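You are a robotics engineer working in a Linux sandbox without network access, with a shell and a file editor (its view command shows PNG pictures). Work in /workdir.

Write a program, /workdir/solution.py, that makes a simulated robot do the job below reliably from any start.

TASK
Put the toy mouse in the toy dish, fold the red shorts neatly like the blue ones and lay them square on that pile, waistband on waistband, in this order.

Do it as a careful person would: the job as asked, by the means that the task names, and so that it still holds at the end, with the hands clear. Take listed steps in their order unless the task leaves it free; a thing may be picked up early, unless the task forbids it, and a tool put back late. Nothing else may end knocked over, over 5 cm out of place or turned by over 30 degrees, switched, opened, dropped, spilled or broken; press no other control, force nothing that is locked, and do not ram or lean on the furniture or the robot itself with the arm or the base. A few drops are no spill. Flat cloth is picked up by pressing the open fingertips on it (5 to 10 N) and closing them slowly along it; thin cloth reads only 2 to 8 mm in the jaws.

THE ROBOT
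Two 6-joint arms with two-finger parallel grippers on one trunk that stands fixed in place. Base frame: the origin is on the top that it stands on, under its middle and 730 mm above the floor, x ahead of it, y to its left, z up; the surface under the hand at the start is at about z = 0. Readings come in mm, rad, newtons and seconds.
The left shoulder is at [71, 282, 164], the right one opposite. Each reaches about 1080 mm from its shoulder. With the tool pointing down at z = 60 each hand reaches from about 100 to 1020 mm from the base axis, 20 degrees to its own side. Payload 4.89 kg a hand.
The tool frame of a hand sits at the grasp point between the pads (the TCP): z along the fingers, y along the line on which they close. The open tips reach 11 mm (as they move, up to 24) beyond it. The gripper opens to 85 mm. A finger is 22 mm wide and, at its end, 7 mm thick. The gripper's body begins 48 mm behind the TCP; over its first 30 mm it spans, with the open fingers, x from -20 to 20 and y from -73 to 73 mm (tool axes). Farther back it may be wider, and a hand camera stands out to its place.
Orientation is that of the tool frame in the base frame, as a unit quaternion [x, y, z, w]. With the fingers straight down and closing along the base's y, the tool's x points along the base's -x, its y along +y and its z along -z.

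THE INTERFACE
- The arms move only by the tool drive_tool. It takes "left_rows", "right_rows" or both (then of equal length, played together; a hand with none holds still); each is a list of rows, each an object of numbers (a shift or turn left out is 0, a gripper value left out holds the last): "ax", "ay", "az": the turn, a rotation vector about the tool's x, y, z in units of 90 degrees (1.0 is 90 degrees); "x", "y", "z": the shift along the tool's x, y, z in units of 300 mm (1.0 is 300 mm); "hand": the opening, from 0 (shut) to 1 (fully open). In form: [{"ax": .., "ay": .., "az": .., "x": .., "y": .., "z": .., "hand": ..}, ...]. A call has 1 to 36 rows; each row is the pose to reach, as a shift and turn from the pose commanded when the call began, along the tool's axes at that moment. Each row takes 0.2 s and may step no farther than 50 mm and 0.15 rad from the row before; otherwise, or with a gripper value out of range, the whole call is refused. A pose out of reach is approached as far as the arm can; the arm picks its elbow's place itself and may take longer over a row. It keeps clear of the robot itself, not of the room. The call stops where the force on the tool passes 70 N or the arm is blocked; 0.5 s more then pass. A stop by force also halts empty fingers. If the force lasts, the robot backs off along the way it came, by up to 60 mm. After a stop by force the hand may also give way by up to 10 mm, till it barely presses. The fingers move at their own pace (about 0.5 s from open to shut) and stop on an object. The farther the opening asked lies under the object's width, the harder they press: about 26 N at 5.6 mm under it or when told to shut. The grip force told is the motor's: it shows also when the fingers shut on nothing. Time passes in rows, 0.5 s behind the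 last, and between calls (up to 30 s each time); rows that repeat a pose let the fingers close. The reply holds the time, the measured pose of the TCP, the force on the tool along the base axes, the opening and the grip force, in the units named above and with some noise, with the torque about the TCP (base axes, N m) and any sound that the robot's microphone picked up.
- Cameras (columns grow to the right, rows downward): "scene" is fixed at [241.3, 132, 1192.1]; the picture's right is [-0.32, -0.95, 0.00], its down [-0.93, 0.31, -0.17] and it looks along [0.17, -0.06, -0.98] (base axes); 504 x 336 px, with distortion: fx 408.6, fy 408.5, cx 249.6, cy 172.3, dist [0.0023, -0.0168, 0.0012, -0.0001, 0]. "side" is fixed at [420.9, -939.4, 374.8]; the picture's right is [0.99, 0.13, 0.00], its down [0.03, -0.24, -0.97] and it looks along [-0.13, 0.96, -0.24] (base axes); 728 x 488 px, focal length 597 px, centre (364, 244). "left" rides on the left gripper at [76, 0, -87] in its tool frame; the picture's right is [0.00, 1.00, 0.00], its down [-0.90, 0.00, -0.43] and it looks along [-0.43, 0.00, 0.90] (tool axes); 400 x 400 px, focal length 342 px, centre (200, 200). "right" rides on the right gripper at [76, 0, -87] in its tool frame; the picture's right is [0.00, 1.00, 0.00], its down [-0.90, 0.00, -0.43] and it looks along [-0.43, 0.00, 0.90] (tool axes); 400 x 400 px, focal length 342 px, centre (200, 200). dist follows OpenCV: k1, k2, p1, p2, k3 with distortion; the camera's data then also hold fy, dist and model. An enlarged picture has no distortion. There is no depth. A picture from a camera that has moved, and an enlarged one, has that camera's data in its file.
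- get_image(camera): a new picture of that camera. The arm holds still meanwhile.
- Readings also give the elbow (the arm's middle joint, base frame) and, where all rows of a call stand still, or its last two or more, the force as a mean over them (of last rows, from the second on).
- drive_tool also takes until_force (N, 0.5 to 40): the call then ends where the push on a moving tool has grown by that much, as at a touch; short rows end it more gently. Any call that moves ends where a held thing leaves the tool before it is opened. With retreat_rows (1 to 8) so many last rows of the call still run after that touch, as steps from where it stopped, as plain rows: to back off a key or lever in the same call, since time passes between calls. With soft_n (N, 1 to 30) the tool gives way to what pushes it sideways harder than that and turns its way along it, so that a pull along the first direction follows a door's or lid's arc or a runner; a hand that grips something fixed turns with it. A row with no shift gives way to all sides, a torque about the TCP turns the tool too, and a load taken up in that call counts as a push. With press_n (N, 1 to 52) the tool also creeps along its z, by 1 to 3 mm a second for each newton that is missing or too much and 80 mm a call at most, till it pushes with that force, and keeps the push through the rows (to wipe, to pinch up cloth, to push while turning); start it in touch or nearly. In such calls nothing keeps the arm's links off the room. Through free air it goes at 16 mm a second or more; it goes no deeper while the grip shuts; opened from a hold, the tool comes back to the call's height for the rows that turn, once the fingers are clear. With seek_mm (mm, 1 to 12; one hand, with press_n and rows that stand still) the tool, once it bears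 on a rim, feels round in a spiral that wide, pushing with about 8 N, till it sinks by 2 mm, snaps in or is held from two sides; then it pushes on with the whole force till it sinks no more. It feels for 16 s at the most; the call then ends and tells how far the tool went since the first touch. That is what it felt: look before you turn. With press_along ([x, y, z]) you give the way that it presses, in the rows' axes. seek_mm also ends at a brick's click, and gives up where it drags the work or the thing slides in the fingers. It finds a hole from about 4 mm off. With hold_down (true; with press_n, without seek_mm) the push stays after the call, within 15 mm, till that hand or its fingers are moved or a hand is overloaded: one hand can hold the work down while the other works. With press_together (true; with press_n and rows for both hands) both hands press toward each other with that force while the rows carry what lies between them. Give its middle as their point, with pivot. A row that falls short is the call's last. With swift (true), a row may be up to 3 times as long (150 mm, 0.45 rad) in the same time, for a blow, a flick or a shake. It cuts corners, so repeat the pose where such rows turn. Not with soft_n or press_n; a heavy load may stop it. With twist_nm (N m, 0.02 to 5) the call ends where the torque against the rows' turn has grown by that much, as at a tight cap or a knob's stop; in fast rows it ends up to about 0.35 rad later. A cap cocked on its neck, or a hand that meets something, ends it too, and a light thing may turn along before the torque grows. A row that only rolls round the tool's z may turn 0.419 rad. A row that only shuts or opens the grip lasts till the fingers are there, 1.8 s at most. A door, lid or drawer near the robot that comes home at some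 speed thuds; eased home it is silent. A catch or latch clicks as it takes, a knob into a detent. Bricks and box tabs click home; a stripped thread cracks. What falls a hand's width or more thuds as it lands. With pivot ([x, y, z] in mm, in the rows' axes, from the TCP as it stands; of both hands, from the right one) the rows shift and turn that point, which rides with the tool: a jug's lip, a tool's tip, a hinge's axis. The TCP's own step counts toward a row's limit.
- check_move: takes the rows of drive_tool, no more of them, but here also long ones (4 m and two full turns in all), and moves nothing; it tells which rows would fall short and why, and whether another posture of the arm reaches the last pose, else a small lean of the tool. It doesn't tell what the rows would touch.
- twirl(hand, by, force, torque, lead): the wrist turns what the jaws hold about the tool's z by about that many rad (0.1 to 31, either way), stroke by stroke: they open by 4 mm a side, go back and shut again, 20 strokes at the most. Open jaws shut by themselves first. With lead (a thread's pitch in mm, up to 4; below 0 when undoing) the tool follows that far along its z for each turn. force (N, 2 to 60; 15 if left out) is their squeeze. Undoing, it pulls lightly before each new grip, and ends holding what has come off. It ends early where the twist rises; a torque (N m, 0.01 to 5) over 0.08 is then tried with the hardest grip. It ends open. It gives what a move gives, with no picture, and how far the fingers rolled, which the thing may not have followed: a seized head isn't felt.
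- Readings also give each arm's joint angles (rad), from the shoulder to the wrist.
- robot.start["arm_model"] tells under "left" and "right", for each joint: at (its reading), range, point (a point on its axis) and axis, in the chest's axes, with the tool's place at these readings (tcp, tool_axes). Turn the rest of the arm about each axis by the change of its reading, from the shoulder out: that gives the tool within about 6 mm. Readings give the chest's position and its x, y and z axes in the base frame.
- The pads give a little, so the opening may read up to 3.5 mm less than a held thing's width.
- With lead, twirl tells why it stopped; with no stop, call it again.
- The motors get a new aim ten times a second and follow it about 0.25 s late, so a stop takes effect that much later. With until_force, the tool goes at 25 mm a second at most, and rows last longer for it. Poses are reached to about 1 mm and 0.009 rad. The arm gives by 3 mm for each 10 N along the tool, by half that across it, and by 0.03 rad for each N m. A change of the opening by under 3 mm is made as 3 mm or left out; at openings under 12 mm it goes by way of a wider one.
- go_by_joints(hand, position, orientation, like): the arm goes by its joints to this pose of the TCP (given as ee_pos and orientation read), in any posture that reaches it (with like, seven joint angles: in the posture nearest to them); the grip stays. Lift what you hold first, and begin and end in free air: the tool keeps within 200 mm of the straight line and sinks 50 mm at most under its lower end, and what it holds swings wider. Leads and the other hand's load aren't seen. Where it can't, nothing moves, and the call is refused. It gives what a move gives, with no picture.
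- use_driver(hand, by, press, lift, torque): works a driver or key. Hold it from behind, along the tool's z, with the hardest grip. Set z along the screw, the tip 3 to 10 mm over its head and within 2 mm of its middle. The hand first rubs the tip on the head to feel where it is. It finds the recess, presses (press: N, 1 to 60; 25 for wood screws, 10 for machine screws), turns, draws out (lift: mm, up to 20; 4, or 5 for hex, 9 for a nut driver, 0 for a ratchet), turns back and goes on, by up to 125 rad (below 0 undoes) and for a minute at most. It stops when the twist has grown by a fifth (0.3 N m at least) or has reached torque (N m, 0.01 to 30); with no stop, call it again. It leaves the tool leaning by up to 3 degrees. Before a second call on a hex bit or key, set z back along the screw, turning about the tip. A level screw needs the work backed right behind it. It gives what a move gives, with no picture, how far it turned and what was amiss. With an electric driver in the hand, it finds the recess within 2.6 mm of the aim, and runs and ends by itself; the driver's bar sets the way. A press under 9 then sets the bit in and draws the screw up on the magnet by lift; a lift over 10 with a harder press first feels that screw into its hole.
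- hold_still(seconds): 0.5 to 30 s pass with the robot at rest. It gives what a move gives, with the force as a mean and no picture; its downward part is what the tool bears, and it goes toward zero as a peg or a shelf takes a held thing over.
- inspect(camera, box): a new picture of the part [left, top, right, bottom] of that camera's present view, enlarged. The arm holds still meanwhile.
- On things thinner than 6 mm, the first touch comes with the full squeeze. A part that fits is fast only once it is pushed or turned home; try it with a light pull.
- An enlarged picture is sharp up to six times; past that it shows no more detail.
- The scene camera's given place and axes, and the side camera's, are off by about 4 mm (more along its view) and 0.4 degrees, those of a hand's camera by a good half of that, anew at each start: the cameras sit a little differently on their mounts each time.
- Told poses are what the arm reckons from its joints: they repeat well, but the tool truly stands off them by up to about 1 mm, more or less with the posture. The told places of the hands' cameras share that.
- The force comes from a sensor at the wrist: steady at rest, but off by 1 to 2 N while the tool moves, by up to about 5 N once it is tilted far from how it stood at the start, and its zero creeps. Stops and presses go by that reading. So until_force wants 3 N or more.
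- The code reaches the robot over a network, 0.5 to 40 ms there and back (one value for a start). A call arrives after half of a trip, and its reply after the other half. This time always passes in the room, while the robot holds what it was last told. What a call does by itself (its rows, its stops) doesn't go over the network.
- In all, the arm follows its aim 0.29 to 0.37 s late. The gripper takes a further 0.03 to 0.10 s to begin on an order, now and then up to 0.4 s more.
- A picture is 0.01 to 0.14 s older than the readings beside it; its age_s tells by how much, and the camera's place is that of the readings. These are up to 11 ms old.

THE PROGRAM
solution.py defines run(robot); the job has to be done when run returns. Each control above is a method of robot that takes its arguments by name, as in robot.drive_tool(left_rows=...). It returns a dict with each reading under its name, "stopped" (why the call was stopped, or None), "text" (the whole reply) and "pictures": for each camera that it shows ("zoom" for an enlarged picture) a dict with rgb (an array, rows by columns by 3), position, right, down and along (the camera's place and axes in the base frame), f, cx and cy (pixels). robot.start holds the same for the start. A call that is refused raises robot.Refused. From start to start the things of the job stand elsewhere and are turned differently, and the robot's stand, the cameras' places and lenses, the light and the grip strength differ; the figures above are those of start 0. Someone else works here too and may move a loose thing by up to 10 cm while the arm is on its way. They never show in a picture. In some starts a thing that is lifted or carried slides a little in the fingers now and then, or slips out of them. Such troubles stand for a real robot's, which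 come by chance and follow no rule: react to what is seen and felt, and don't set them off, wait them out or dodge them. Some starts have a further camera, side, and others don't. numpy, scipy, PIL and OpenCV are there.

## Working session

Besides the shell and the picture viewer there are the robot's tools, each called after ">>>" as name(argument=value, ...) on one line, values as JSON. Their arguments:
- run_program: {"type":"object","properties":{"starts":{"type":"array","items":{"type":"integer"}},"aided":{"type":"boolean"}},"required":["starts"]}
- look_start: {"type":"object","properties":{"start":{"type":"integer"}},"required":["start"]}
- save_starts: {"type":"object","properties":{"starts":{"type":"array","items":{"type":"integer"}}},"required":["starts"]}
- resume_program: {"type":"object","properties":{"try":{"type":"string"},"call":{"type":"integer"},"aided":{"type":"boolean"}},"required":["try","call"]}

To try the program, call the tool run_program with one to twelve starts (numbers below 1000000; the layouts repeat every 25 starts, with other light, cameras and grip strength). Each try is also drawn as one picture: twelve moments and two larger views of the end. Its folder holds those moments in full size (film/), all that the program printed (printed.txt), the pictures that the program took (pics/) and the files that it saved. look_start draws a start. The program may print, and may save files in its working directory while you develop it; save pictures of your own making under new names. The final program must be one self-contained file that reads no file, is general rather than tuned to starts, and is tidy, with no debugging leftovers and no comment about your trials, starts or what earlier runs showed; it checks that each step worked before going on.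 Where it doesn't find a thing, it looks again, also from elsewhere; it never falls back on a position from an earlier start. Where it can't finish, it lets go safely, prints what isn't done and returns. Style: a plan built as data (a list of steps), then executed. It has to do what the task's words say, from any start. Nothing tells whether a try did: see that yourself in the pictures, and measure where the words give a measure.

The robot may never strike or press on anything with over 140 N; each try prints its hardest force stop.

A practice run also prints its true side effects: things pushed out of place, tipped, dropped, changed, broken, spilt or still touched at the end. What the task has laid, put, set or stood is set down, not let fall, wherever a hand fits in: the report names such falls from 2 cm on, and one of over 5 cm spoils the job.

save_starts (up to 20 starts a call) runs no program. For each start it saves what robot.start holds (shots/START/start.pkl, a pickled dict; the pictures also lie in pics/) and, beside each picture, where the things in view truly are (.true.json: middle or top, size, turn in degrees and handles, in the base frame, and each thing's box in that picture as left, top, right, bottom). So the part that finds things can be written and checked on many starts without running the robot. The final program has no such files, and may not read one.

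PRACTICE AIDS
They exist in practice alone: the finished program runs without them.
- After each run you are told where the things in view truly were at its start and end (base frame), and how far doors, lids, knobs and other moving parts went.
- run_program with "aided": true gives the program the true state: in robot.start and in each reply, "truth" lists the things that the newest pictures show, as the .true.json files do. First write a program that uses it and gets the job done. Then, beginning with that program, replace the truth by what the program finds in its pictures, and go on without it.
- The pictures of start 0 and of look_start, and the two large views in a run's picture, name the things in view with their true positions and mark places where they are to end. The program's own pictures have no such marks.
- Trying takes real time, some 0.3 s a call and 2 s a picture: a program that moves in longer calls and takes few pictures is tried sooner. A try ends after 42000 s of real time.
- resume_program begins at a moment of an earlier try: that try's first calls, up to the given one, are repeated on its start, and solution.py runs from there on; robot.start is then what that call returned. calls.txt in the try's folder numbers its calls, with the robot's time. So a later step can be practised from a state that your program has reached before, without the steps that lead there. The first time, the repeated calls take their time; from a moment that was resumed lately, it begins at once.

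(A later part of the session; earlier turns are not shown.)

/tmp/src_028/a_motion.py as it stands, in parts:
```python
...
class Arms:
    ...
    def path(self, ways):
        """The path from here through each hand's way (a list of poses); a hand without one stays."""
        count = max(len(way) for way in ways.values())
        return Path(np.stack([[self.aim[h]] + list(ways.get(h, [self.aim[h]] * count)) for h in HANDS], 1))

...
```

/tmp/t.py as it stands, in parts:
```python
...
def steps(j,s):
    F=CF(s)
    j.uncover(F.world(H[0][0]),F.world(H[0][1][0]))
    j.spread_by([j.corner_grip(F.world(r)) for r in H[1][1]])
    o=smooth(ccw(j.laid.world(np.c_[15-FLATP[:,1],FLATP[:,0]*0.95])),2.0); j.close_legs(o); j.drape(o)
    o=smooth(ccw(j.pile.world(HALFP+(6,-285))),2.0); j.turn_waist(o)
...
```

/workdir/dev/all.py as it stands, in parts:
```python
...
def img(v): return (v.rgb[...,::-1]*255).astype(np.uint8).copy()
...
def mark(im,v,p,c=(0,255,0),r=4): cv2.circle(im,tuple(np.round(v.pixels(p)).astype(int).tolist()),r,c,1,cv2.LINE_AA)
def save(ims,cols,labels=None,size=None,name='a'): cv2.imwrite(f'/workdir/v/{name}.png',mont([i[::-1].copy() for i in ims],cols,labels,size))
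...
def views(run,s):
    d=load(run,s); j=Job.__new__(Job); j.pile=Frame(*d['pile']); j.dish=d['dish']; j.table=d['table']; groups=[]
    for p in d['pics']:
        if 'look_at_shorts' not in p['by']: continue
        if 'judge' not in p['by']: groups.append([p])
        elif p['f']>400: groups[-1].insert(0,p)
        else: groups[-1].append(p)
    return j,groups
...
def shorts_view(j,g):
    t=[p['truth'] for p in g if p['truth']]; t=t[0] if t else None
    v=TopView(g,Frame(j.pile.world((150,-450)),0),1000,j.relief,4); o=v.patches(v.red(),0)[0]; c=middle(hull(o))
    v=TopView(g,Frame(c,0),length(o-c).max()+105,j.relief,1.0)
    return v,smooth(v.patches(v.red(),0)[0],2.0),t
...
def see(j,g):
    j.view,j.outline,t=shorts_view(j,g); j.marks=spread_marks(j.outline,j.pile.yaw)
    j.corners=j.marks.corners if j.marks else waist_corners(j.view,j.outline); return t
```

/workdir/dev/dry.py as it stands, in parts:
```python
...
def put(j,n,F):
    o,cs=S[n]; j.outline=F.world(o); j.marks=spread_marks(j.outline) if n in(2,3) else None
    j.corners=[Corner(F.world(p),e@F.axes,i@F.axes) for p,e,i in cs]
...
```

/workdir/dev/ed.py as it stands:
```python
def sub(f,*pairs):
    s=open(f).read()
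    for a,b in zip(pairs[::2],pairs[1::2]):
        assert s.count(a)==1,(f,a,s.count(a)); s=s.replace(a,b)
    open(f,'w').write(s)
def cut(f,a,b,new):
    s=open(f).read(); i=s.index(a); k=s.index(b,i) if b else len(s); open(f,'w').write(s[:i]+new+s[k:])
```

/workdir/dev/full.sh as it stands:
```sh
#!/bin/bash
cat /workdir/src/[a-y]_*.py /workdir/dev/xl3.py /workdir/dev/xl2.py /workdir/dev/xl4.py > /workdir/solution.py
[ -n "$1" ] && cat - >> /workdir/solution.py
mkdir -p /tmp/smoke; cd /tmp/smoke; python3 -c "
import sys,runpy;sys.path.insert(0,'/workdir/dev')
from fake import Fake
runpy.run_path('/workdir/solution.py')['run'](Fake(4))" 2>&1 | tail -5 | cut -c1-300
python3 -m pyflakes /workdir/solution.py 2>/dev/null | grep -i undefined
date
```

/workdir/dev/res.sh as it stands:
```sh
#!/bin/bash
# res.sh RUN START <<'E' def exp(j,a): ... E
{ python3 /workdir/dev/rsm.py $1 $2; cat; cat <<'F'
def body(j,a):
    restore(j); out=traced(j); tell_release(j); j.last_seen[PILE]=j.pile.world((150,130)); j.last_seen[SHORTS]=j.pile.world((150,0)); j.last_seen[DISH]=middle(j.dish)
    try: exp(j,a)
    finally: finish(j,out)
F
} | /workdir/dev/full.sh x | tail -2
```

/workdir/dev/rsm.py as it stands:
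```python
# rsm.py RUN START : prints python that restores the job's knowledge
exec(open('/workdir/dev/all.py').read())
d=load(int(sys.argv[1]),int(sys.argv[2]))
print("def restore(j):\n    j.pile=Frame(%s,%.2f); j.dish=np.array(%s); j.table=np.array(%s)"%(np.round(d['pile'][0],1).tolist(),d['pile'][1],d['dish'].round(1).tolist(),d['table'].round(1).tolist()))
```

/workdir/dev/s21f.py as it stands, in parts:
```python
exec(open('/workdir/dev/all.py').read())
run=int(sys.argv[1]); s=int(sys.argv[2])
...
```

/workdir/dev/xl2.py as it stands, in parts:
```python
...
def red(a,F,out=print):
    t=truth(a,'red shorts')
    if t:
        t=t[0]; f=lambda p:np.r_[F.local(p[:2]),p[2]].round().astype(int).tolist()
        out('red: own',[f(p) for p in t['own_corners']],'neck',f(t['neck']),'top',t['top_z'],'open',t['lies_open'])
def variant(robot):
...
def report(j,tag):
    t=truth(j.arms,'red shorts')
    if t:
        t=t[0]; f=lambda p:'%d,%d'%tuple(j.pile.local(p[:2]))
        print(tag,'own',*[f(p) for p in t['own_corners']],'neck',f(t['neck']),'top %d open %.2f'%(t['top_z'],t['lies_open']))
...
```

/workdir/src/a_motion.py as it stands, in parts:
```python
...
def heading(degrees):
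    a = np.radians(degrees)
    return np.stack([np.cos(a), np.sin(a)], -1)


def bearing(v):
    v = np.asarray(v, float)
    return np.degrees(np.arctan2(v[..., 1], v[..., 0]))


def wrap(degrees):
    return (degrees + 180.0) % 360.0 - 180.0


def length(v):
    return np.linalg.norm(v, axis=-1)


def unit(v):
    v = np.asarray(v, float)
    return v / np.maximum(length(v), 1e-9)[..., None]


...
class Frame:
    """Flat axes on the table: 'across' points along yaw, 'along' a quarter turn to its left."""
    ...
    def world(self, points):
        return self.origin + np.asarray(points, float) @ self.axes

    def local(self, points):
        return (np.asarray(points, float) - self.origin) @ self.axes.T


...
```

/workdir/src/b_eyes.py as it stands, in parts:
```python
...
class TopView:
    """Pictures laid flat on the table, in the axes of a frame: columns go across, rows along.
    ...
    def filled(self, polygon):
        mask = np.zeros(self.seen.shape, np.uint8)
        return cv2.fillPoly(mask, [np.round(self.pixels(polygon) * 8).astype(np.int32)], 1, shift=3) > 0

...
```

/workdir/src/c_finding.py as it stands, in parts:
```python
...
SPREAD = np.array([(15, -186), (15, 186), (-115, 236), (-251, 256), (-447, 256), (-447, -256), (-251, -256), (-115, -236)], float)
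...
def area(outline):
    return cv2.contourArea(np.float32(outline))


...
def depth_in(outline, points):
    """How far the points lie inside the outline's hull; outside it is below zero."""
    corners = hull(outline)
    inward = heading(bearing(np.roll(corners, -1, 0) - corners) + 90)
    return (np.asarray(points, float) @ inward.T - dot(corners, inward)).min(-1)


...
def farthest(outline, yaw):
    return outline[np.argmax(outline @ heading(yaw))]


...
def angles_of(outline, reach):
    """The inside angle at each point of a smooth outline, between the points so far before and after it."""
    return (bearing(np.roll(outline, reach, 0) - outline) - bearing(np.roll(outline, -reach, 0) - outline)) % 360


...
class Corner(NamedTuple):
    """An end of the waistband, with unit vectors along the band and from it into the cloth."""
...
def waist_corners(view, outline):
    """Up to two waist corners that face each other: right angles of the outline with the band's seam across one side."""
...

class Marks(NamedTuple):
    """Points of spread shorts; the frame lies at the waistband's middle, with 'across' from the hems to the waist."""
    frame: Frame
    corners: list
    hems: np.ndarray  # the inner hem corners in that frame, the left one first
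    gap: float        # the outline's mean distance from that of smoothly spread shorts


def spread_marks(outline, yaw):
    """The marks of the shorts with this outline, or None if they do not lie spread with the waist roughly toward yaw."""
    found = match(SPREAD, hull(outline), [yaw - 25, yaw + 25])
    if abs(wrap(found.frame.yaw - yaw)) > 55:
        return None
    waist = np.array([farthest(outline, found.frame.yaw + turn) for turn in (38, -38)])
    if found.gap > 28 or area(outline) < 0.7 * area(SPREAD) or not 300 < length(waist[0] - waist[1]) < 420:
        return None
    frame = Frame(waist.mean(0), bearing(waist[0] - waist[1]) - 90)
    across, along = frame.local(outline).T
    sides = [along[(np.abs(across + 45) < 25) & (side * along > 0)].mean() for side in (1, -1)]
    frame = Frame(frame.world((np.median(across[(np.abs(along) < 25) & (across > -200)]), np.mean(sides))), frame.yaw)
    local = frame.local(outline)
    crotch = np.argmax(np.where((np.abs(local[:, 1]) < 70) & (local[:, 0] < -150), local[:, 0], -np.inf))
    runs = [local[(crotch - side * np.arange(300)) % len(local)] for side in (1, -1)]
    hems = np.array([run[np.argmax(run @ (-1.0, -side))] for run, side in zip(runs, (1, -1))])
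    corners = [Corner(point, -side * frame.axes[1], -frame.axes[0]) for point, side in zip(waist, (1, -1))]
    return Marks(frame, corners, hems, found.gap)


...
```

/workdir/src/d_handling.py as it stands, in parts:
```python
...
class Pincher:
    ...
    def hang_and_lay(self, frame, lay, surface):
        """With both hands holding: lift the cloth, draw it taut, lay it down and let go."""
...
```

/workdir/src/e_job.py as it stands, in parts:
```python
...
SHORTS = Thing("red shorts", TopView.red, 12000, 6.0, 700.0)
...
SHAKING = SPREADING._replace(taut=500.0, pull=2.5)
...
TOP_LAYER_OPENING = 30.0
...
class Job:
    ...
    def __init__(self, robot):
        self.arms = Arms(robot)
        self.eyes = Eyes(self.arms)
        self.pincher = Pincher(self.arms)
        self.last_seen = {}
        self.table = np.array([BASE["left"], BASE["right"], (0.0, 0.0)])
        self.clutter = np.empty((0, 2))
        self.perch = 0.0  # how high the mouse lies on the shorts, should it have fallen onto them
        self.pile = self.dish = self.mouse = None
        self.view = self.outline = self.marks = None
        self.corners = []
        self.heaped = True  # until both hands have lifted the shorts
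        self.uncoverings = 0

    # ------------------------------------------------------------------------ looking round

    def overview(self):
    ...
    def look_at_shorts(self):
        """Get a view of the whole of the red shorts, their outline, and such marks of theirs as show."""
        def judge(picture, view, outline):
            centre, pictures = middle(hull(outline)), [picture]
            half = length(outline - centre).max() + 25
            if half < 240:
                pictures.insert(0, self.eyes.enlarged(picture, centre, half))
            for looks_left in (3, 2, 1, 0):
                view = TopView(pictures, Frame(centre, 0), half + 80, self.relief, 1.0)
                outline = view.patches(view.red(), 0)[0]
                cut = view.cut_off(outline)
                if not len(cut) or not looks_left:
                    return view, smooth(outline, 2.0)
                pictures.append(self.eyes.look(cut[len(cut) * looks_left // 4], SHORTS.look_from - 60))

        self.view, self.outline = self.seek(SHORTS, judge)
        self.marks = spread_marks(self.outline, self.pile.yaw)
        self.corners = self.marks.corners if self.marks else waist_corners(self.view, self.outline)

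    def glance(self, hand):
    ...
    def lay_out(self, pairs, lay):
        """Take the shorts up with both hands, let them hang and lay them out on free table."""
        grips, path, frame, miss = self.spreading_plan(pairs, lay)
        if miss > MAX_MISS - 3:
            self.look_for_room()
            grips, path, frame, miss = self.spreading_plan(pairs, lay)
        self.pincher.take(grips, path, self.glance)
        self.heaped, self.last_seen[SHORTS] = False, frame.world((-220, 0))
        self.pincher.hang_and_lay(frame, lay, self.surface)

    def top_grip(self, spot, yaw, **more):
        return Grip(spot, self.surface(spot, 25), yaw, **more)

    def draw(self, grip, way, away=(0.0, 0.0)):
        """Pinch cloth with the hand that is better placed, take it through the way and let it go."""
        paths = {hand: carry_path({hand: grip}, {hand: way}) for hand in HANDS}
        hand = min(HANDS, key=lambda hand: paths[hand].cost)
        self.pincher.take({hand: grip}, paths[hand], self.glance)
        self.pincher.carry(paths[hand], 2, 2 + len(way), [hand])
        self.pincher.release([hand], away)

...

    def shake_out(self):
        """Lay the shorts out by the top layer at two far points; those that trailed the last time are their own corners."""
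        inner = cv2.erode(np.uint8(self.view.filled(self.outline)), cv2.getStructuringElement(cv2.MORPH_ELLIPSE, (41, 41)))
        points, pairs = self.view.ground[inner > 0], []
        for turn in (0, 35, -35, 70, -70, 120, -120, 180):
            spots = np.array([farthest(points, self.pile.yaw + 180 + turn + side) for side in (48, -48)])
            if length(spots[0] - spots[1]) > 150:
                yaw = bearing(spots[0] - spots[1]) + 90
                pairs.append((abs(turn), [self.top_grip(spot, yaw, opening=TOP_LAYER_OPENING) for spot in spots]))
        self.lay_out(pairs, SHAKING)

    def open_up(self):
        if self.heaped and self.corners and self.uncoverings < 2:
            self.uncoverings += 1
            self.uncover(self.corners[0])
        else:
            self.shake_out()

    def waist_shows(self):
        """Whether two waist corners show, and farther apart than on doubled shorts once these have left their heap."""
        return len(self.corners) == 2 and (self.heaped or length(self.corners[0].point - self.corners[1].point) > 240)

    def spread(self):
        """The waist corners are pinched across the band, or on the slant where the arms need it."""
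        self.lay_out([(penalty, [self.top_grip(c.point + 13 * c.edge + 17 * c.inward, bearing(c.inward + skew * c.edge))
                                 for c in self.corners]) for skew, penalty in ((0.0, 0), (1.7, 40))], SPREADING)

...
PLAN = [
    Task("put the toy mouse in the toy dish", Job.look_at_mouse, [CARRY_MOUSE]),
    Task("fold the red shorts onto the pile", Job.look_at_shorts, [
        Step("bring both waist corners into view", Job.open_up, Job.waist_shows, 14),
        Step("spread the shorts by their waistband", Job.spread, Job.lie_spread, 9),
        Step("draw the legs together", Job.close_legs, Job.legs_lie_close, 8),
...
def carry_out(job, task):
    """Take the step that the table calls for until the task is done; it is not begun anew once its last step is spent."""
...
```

View /workdir/v/a.png

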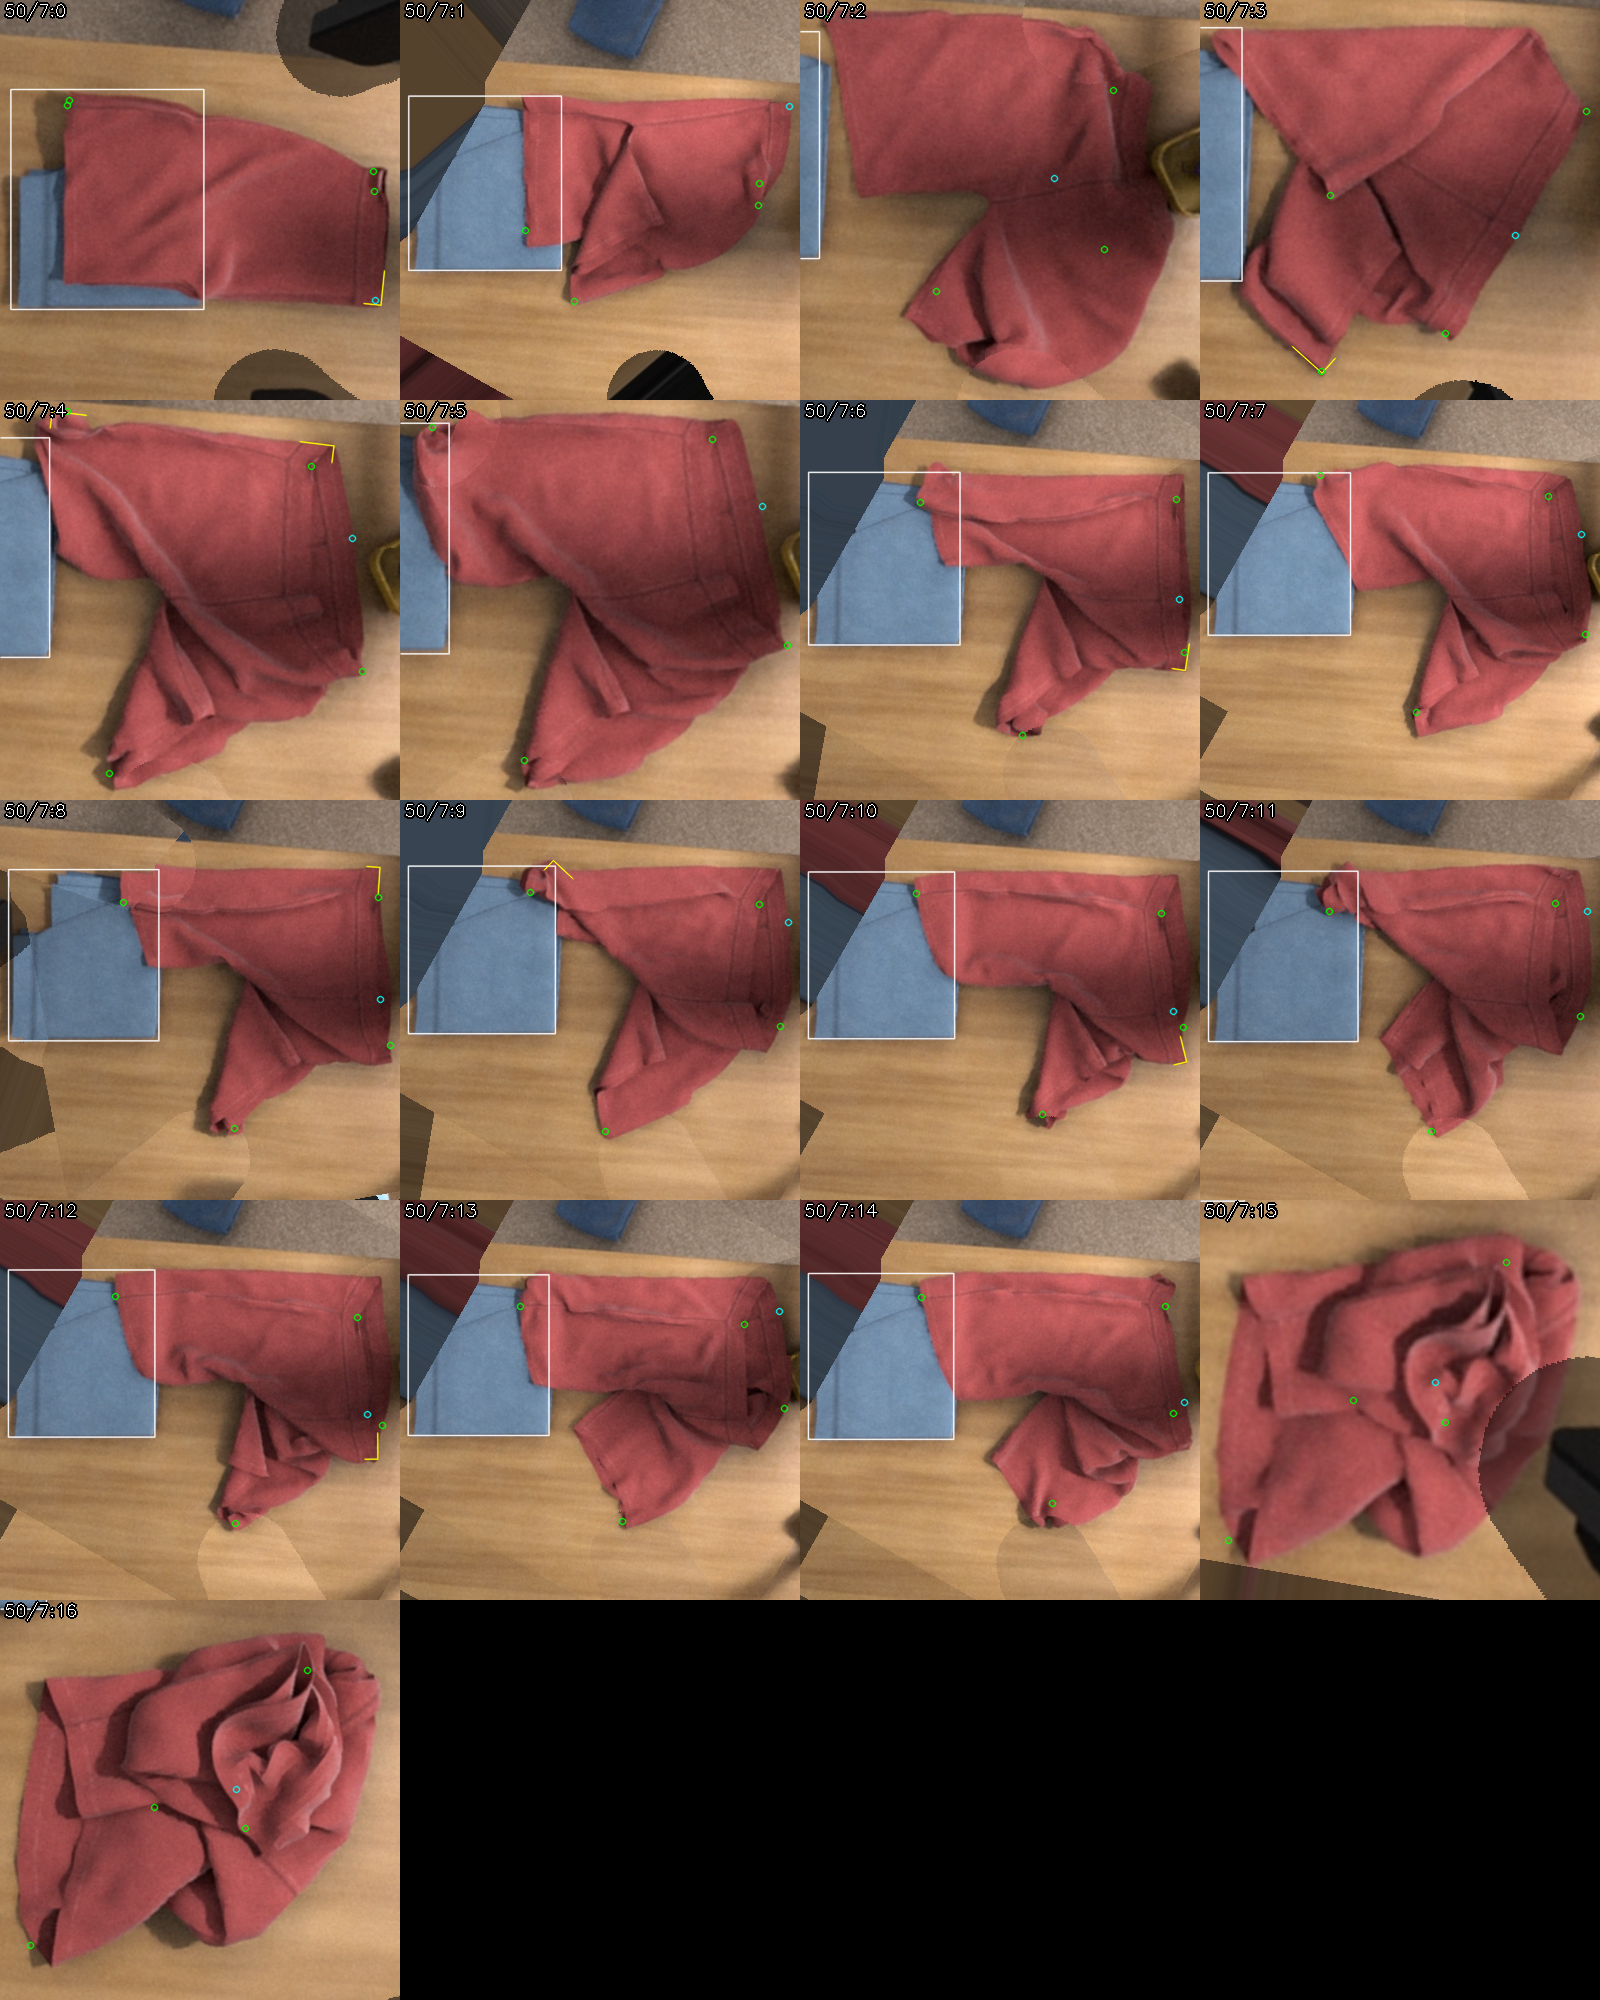

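```bash
cd /workdir && python3 - <<'E'
import sys; sys.path.insert(0,'dev')
from ed import *
sub('src/c_finding.py','''class Marks(NamedTuple):''','''def edge_corners(outline, yaw):
    """The ends of the outline's edge toward yaw as waist corners, the left one first; none unless it is as long as the band."""
    ends = np.array([farthest(outline, yaw + turn) for turn in (38, -38)])
    line = ends[1] - ends[0]
    corners = [Corner(point, side * unit(line), heading(bearing(line) - 90)) for point, side in zip(ends, (1, -1))]
    return corners if 280 < length(line) < 420 else []


def leg_tips(outline):
    """The far ends of the legs on both sides of the outline's deepest notch, or None if no notch is as deep as a crotch."""
    depths = depth_in(outline, outline)
    crotch = np.argmax(depths)
    runs = [outline[(crotch + way * np.arange(480)) % len(outline)] for way in (1, -1)]
    return [run[np.argmax(length(run - run[0]))] for run in runs] if depths[crotch] > 85 else None


class Marks(NamedTuple):''',
'''    if abs(wrap(found.frame.yaw - yaw)) > 55:
        return None
    waist = np.array([farthest(outline, found.frame.yaw + turn) for turn in (38, -38)])
    if found.gap > 28 or area(outline) < 0.7 * area(SPREAD) or not 300 < length(waist[0] - waist[1]) < 420:
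        return None
    frame = Frame(waist.mean(0), bearing(waist[0] - waist[1]) - 90)
''','''    corners = edge_corners(outline, found.frame.yaw)
    if not corners or found.gap > 28 or area(outline) < 0.7 * area(SPREAD) or abs(wrap(found.frame.yaw - yaw)) > 55:
        return None
    frame = Frame((corners[0].point + corners[1].point) / 2, bearing(-corners[0].inward))
''',
'''    corners = [Corner(point, -side * frame.axes[1], -frame.axes[0]) for point, side in zip(waist, (1, -1))]
''','')
f='src/e_job.py'
sub(f,'''        self.marks = spread_marks(self.outline, self.pile.yaw)
        self.corners = self.marks.corners if self.marks else waist_corners(self.view, self.outline)
''','''        self.marks, self.corners = None, []
        if self.waist_toward is not None:
            self.corners = edge_corners(self.outline, self.waist_toward)
        elif self.heaped:
            self.corners = waist_corners(self.view, self.outline)
        elif marks := spread_marks(self.outline, self.pile.yaw):
            self.marks, self.corners = marks, marks.corners
''',
'''        self.uncoverings = 0

''','''        self.uncoverings = 0
        self.waist_toward = None  # where the waistband trails once the shorts were laid out by their legs

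''',
'''        self.heaped, self.last_seen[SHORTS] = False, frame.world((-220, 0))
        self.pincher.hang_and_lay(frame, lay, self.surface)
''','''        self.heaped, self.waist_toward, self.last_seen[SHORTS] = False, None, frame.world((-220, 0))
        self.pincher.hang_and_lay(frame, lay, self.surface)
        return frame
''',
'''lay them out on free table."""''','''lay them out on free table; gives that place."""''')
cut(f,"    def shake_out(self):","    def open_up(self):",'''    def shake_out(self):
        """Lay the shorts out by the top layer at two far points: the ends of the legs if they show, else what trailed last."""
        inner = cv2.erode(np.uint8(self.view.filled(self.outline)), cv2.getStructuringElement(cv2.MORPH_ELLIPSE, (33, 33)))
        points, legs, pairs = self.view.ground[inner > 0], leg_tips(self.outline), []
        choices = [(0, legs)] if legs and not self.shaken_in_vain else [
            (abs(turn), [farthest(self.outline, self.pile.yaw + 180 + turn + side) for side in (48, -48)])
            for turn in (0, 35, -35, 70, -70, 120, -120, 180)]
        for penalty, tips in choices:
            first, second = (points[np.argmin(length(points - tip))] for tip in tips)
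            if length(first - second) > 150:
                yaw = bearing(first - second) + 90
                pairs.append((penalty, [self.top_grip(spot, yaw, opening=TOP_LAYER_OPENING) for spot in (first, second)]))
        frame = self.lay_out(pairs, SHAKING)
        if legs:
            self.waist_toward = frame.yaw + 180

''')
cut(f,"    def waist_shows(self):","    def spread(self):",'''    def waist_shows(self):
        return len(self.corners) == 2

''')
E
cat > dev/tips.py <<'E'
# tips.py cols RUN[:start].. : leg tips in every look
exec(open('/workdir/dev/all.py').read())
cols=int(sys.argv[1]); px=int(os.environ.get('PX',300)); ims=[];lab=[]
for a in sys.argv[2:]:
    run,s=map(int,a.split(':')); j,G=views(run,s)
    for n,g in list(enumerate(G))[int(os.environ.get('FROM',0)):]:
        v,o,t=shorts_view(j,g); l=j.pile.local(o); c=(l.min(0)+l.max(0))/2; half=np.ptp(l,axis=0).max()/2+15
        v=TopView(g,Frame(j.pile.world(c),j.pile.yaw-90),half,j.relief,2*half/px); im=img(v); im[~v.seen]//=2
        for q in leg_tips(o) or []: mark(im,v,q,(0,255,255),7)
        for q in edge_corners(o,j.pile.yaw+180): draw(im,v,[q.point+25*q.inward,q.point,q.point+50*q.edge],(255,255,0),False)
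        if t:
            for q in t['own_corners']: mark(im,v,q[:2],r=2)
        ims.append(im); lab.append(f"{run}/{s}:{n} d{depth_in(o,o).max():.0f}")
save(ims,cols,lab,(px,px))
E
PX=260 python3 dev/tips.py 6 50:7
```

```text
(no output)
```

View /workdir/v/a.png

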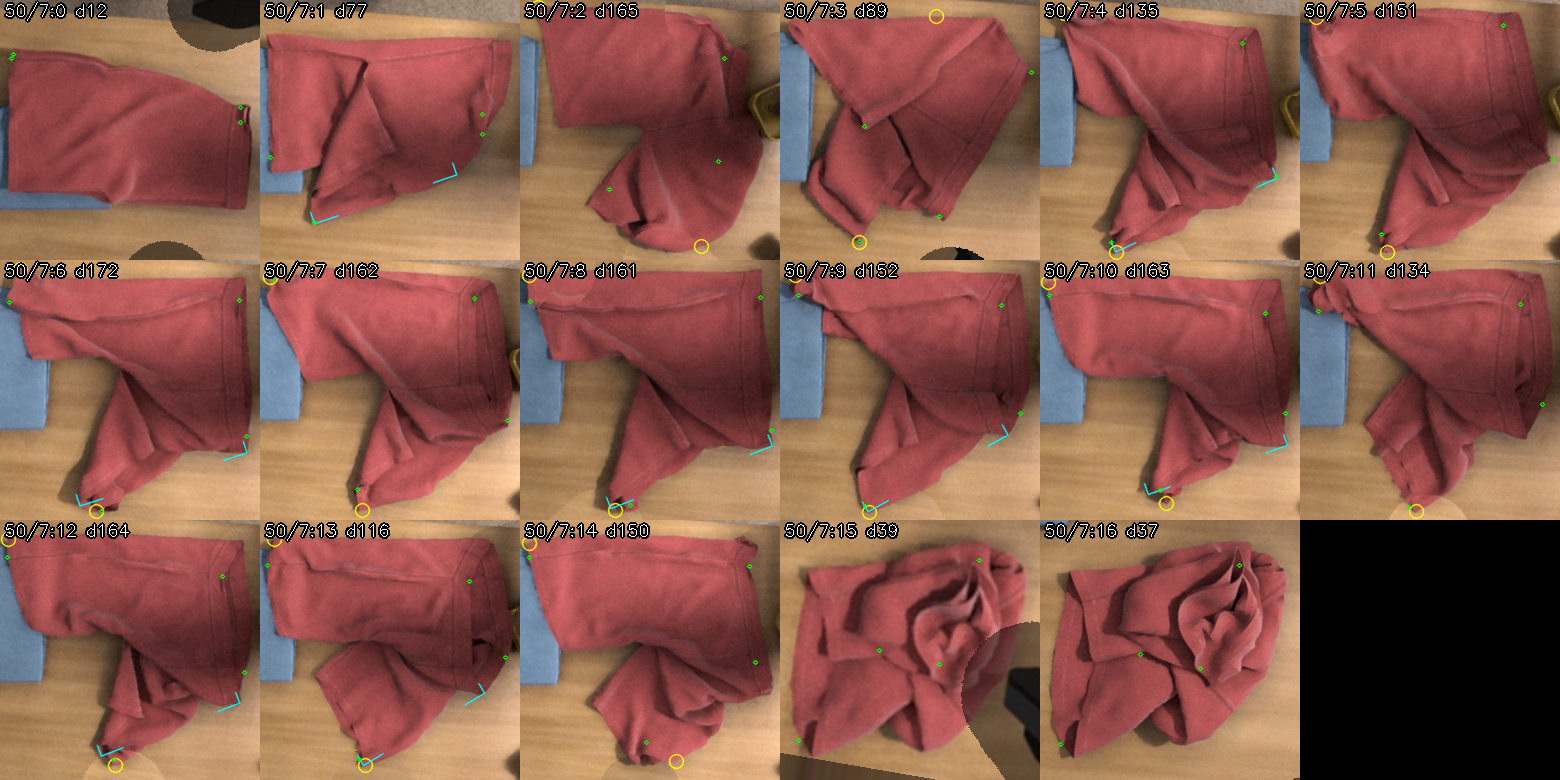

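```bash
cd /workdir && python3 - <<'E'
import sys; sys.path.insert(0,'dev')
from ed import *
cut('src/c_finding.py',"def leg_tips(","class Marks(",'''def leg_tips(outline):
    """The farthest corners on both sides of the outline's deepest notch; none unless that is as deep as a crotch."""
    depths = depth_in(outline, outline)
    crotch = np.argmax(depths)
    scores = length(outline - outline[crotch]) * (angles_of(outline, 24) < 130)
    runs = [(crotch + way * np.arange(480)) % len(outline) for way in (1, -1)]
    return [outline[run[np.argmax(scores[run])]] for run in runs] if depths[crotch] > 85 else []


''')
sub('src/e_job.py','''        choices = [(0, legs)] if legs and not self.shaken_in_vain else [
            (abs(turn), [farthest(self.outline, self.pile.yaw + 180 + turn + side) for side in (48, -48)])
            for turn in (0, 35, -35, 70, -70, 120, -120, 180)]
        for penalty, tips in choices:
''','''        trailing = [(200 + abs(turn), [farthest(self.outline, self.pile.yaw + 180 + turn + side) for side in (48, -48)])
                    for turn in (0, 35, -35, 70, -70, 120, -120, 180)]
        for penalty, tips in ([(0, legs)] if legs else []) + trailing:
''')
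sub('dev/all.py','''j.marks=spread_marks(j.outline,j.pile.yaw)''','''j.marks=spread_marks(j.outline,j.pile.yaw)''')
E
sed -i 's/spread_marks(j.outline) if/spread_marks(j.outline,j.pile.yaw) if/' dev/dry.py
dev/res.sh 41 7 <<'E'
def exp(j,a):
    j.heaped=False
    PLAN[1].steps[0]=PLAN[1].steps[0]._replace(tries=6)
    PLAN[1].steps[-1]=PLAN[1].steps[-1]._replace(tries=1)
    try: carry_out(j,PLAN[1])
    finally: report(j,'end')
E
```

```text
real 3 s
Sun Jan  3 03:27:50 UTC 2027
```

>>> resume_program(try="041_start7", call=109, aided=true)

```text
start 7: the program ran to its end; ended at 217 s after 30 calls; force stops 0; side effects: none; picture: runs/051_start7/film.png
truly, at the start (base frame, mm): toy mouse middle [779.0, 299.0, 45.0], turned 83.0 degrees; toy dish top [285.0, -175.0, 4.0], turned 74.0 degrees; red shorts middle [364.0, 177.0, 34.0], its own corners (two of the hem, then the upper outer ends) [[382.0, 134.0, 1.0], [481.0, 219.0, 1.0], [419.0, 302.0, 5.0], [284.0, 235.0, 2.0]], the middle of its top edge [412.0, 238.0, 1.0], 18% lying open; folded blue shorts middle [748.0, 327.0, 24.0], turned -41.0 degrees; folded blue shorts middle [745.0, 306.0, 8.0], turned -43.0 degrees; toy dish middle [285.0, -175.0, 15.0], turned 74.0 degrees
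truly, at the end (base frame, mm): toy mouse middle [287.0, -173.0, 17.0], turned -106.0 degrees; toy dish top [285.0, -175.0, 4.0], turned 74.0 degrees; red shorts middle [725.0, 325.0, 42.0], its own corners (two of the hem, then the upper outer ends) [[892.0, 276.0, 34.0], [891.0, 282.0, 45.0], [856.0, 395.0, 36.0], [820.0, 406.0, 62.0]], the middle of its top edge [711.0, 515.0, 48.0], 30% lying open
end own 300,192 296,196 196,260 161,245 neck 8,258 top 66 open 0.30
turn_w (l5.1 r4.4) [5.1 4.4] [5.1 4.4]
L7 r -2..312 w -5..264 t216
real 325 s
```

```bash
cd /workdir && dev/res.sh 41 7 <<'E'
def exp(j,a):
    j.heaped=False
    PLAN[1].steps[0]=PLAN[1].steps[0]._replace(tries=5)
    PLAN[1].steps[1]=PLAN[1].steps[1]._replace(tries=3)
    PLAN[1].steps[-1]=PLAN[1].steps[-1]._replace(tries=1)
    j.look_at_shorts(); j.shake_out()
    try: carry_out(j,PLAN[1])
    finally: report(j,'end')
E
```

```text
real 5 s
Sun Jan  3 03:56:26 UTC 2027
```

>>> resume_program(try="041_start7", call=109, aided=true)

```text
start 7: the program ran to its end; ended at 455 s after 165 calls; force stops 0; side effects: none; picture: runs/052_start7/film.png
truly, at the start (base frame, mm): toy mouse middle [779.0, 299.0, 45.0], turned 83.0 degrees; toy dish top [285.0, -175.0, 4.0], turned 74.0 degrees; red shorts middle [364.0, 177.0, 34.0], its own corners (two of the hem, then the upper outer ends) [[382.0, 134.0, 1.0], [481.0, 219.0, 1.0], [419.0, 302.0, 5.0], [284.0, 235.0, 2.0]], the middle of its top edge [412.0, 238.0, 1.0], 18% lying open; folded blue shorts middle [748.0, 327.0, 24.0], turned -41.0 degrees; folded blue shorts middle [745.0, 306.0, 8.0], turned -43.0 degrees; toy dish middle [285.0, -175.0, 15.0], turned 74.0 degrees
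truly, at the end (base frame, mm): toy mouse middle [287.0, -173.0, 17.0], turned -106.0 degrees; toy dish top [285.0, -175.0, 4.0], turned 74.0 degrees; red shorts middle [725.0, 328.0, 43.0], its own corners (two of the hem, then the upper outer ends) [[893.0, 304.0, 33.0], [907.0, 267.0, 32.0], [847.0, 404.0, 33.0], [766.0, 361.0, 55.0]], the middle of its top edge [721.0, 517.0, 58.0], 31% lying open
end own 283,214 318,195 183,261 149,176 neck 14,266 top 86 open 0.31
(l3.1 r9.2) open_u (l2.4 r6.5) open_u (l2.7 r2.7) spread (l4.8 r10.9) close_ (l2.7) drape (l4.1 r7.1) turn_w (l7.1 r6.8) [7.1 7.1] [6.8 6.1]
L7 r -8..330 w 2..271 t455
FAILED Trouble('it did not work to turn the waist over onto the legs') ['exp', 'carry_out']
real 1527 s
```

```bash
cd /workdir && PX=300 python3 dev/tips.py 5 52:7; grep -E "RELEASE" runs/052_start7/log.txt | cut -c1-120
```

```text
RELEASE ('left', 'right') [2.7, 8.8] span 460
RELEASE ('left', 'right') [2.4, 6.5] span 495
RELEASE ('left', 'right') [2.4, 2.7] span 563
RELEASE ('left', 'right') [4.4, 10.9] span 358
RELEASE ['left'] [2.7, 31.6] span 900
RELEASE ('left', 'right') [4.8, 5.4] span 423
RELEASE ['right'] [6.8, 6.1] span 122
RELEASE ['left'] [6.8, 32.0] span 234
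```

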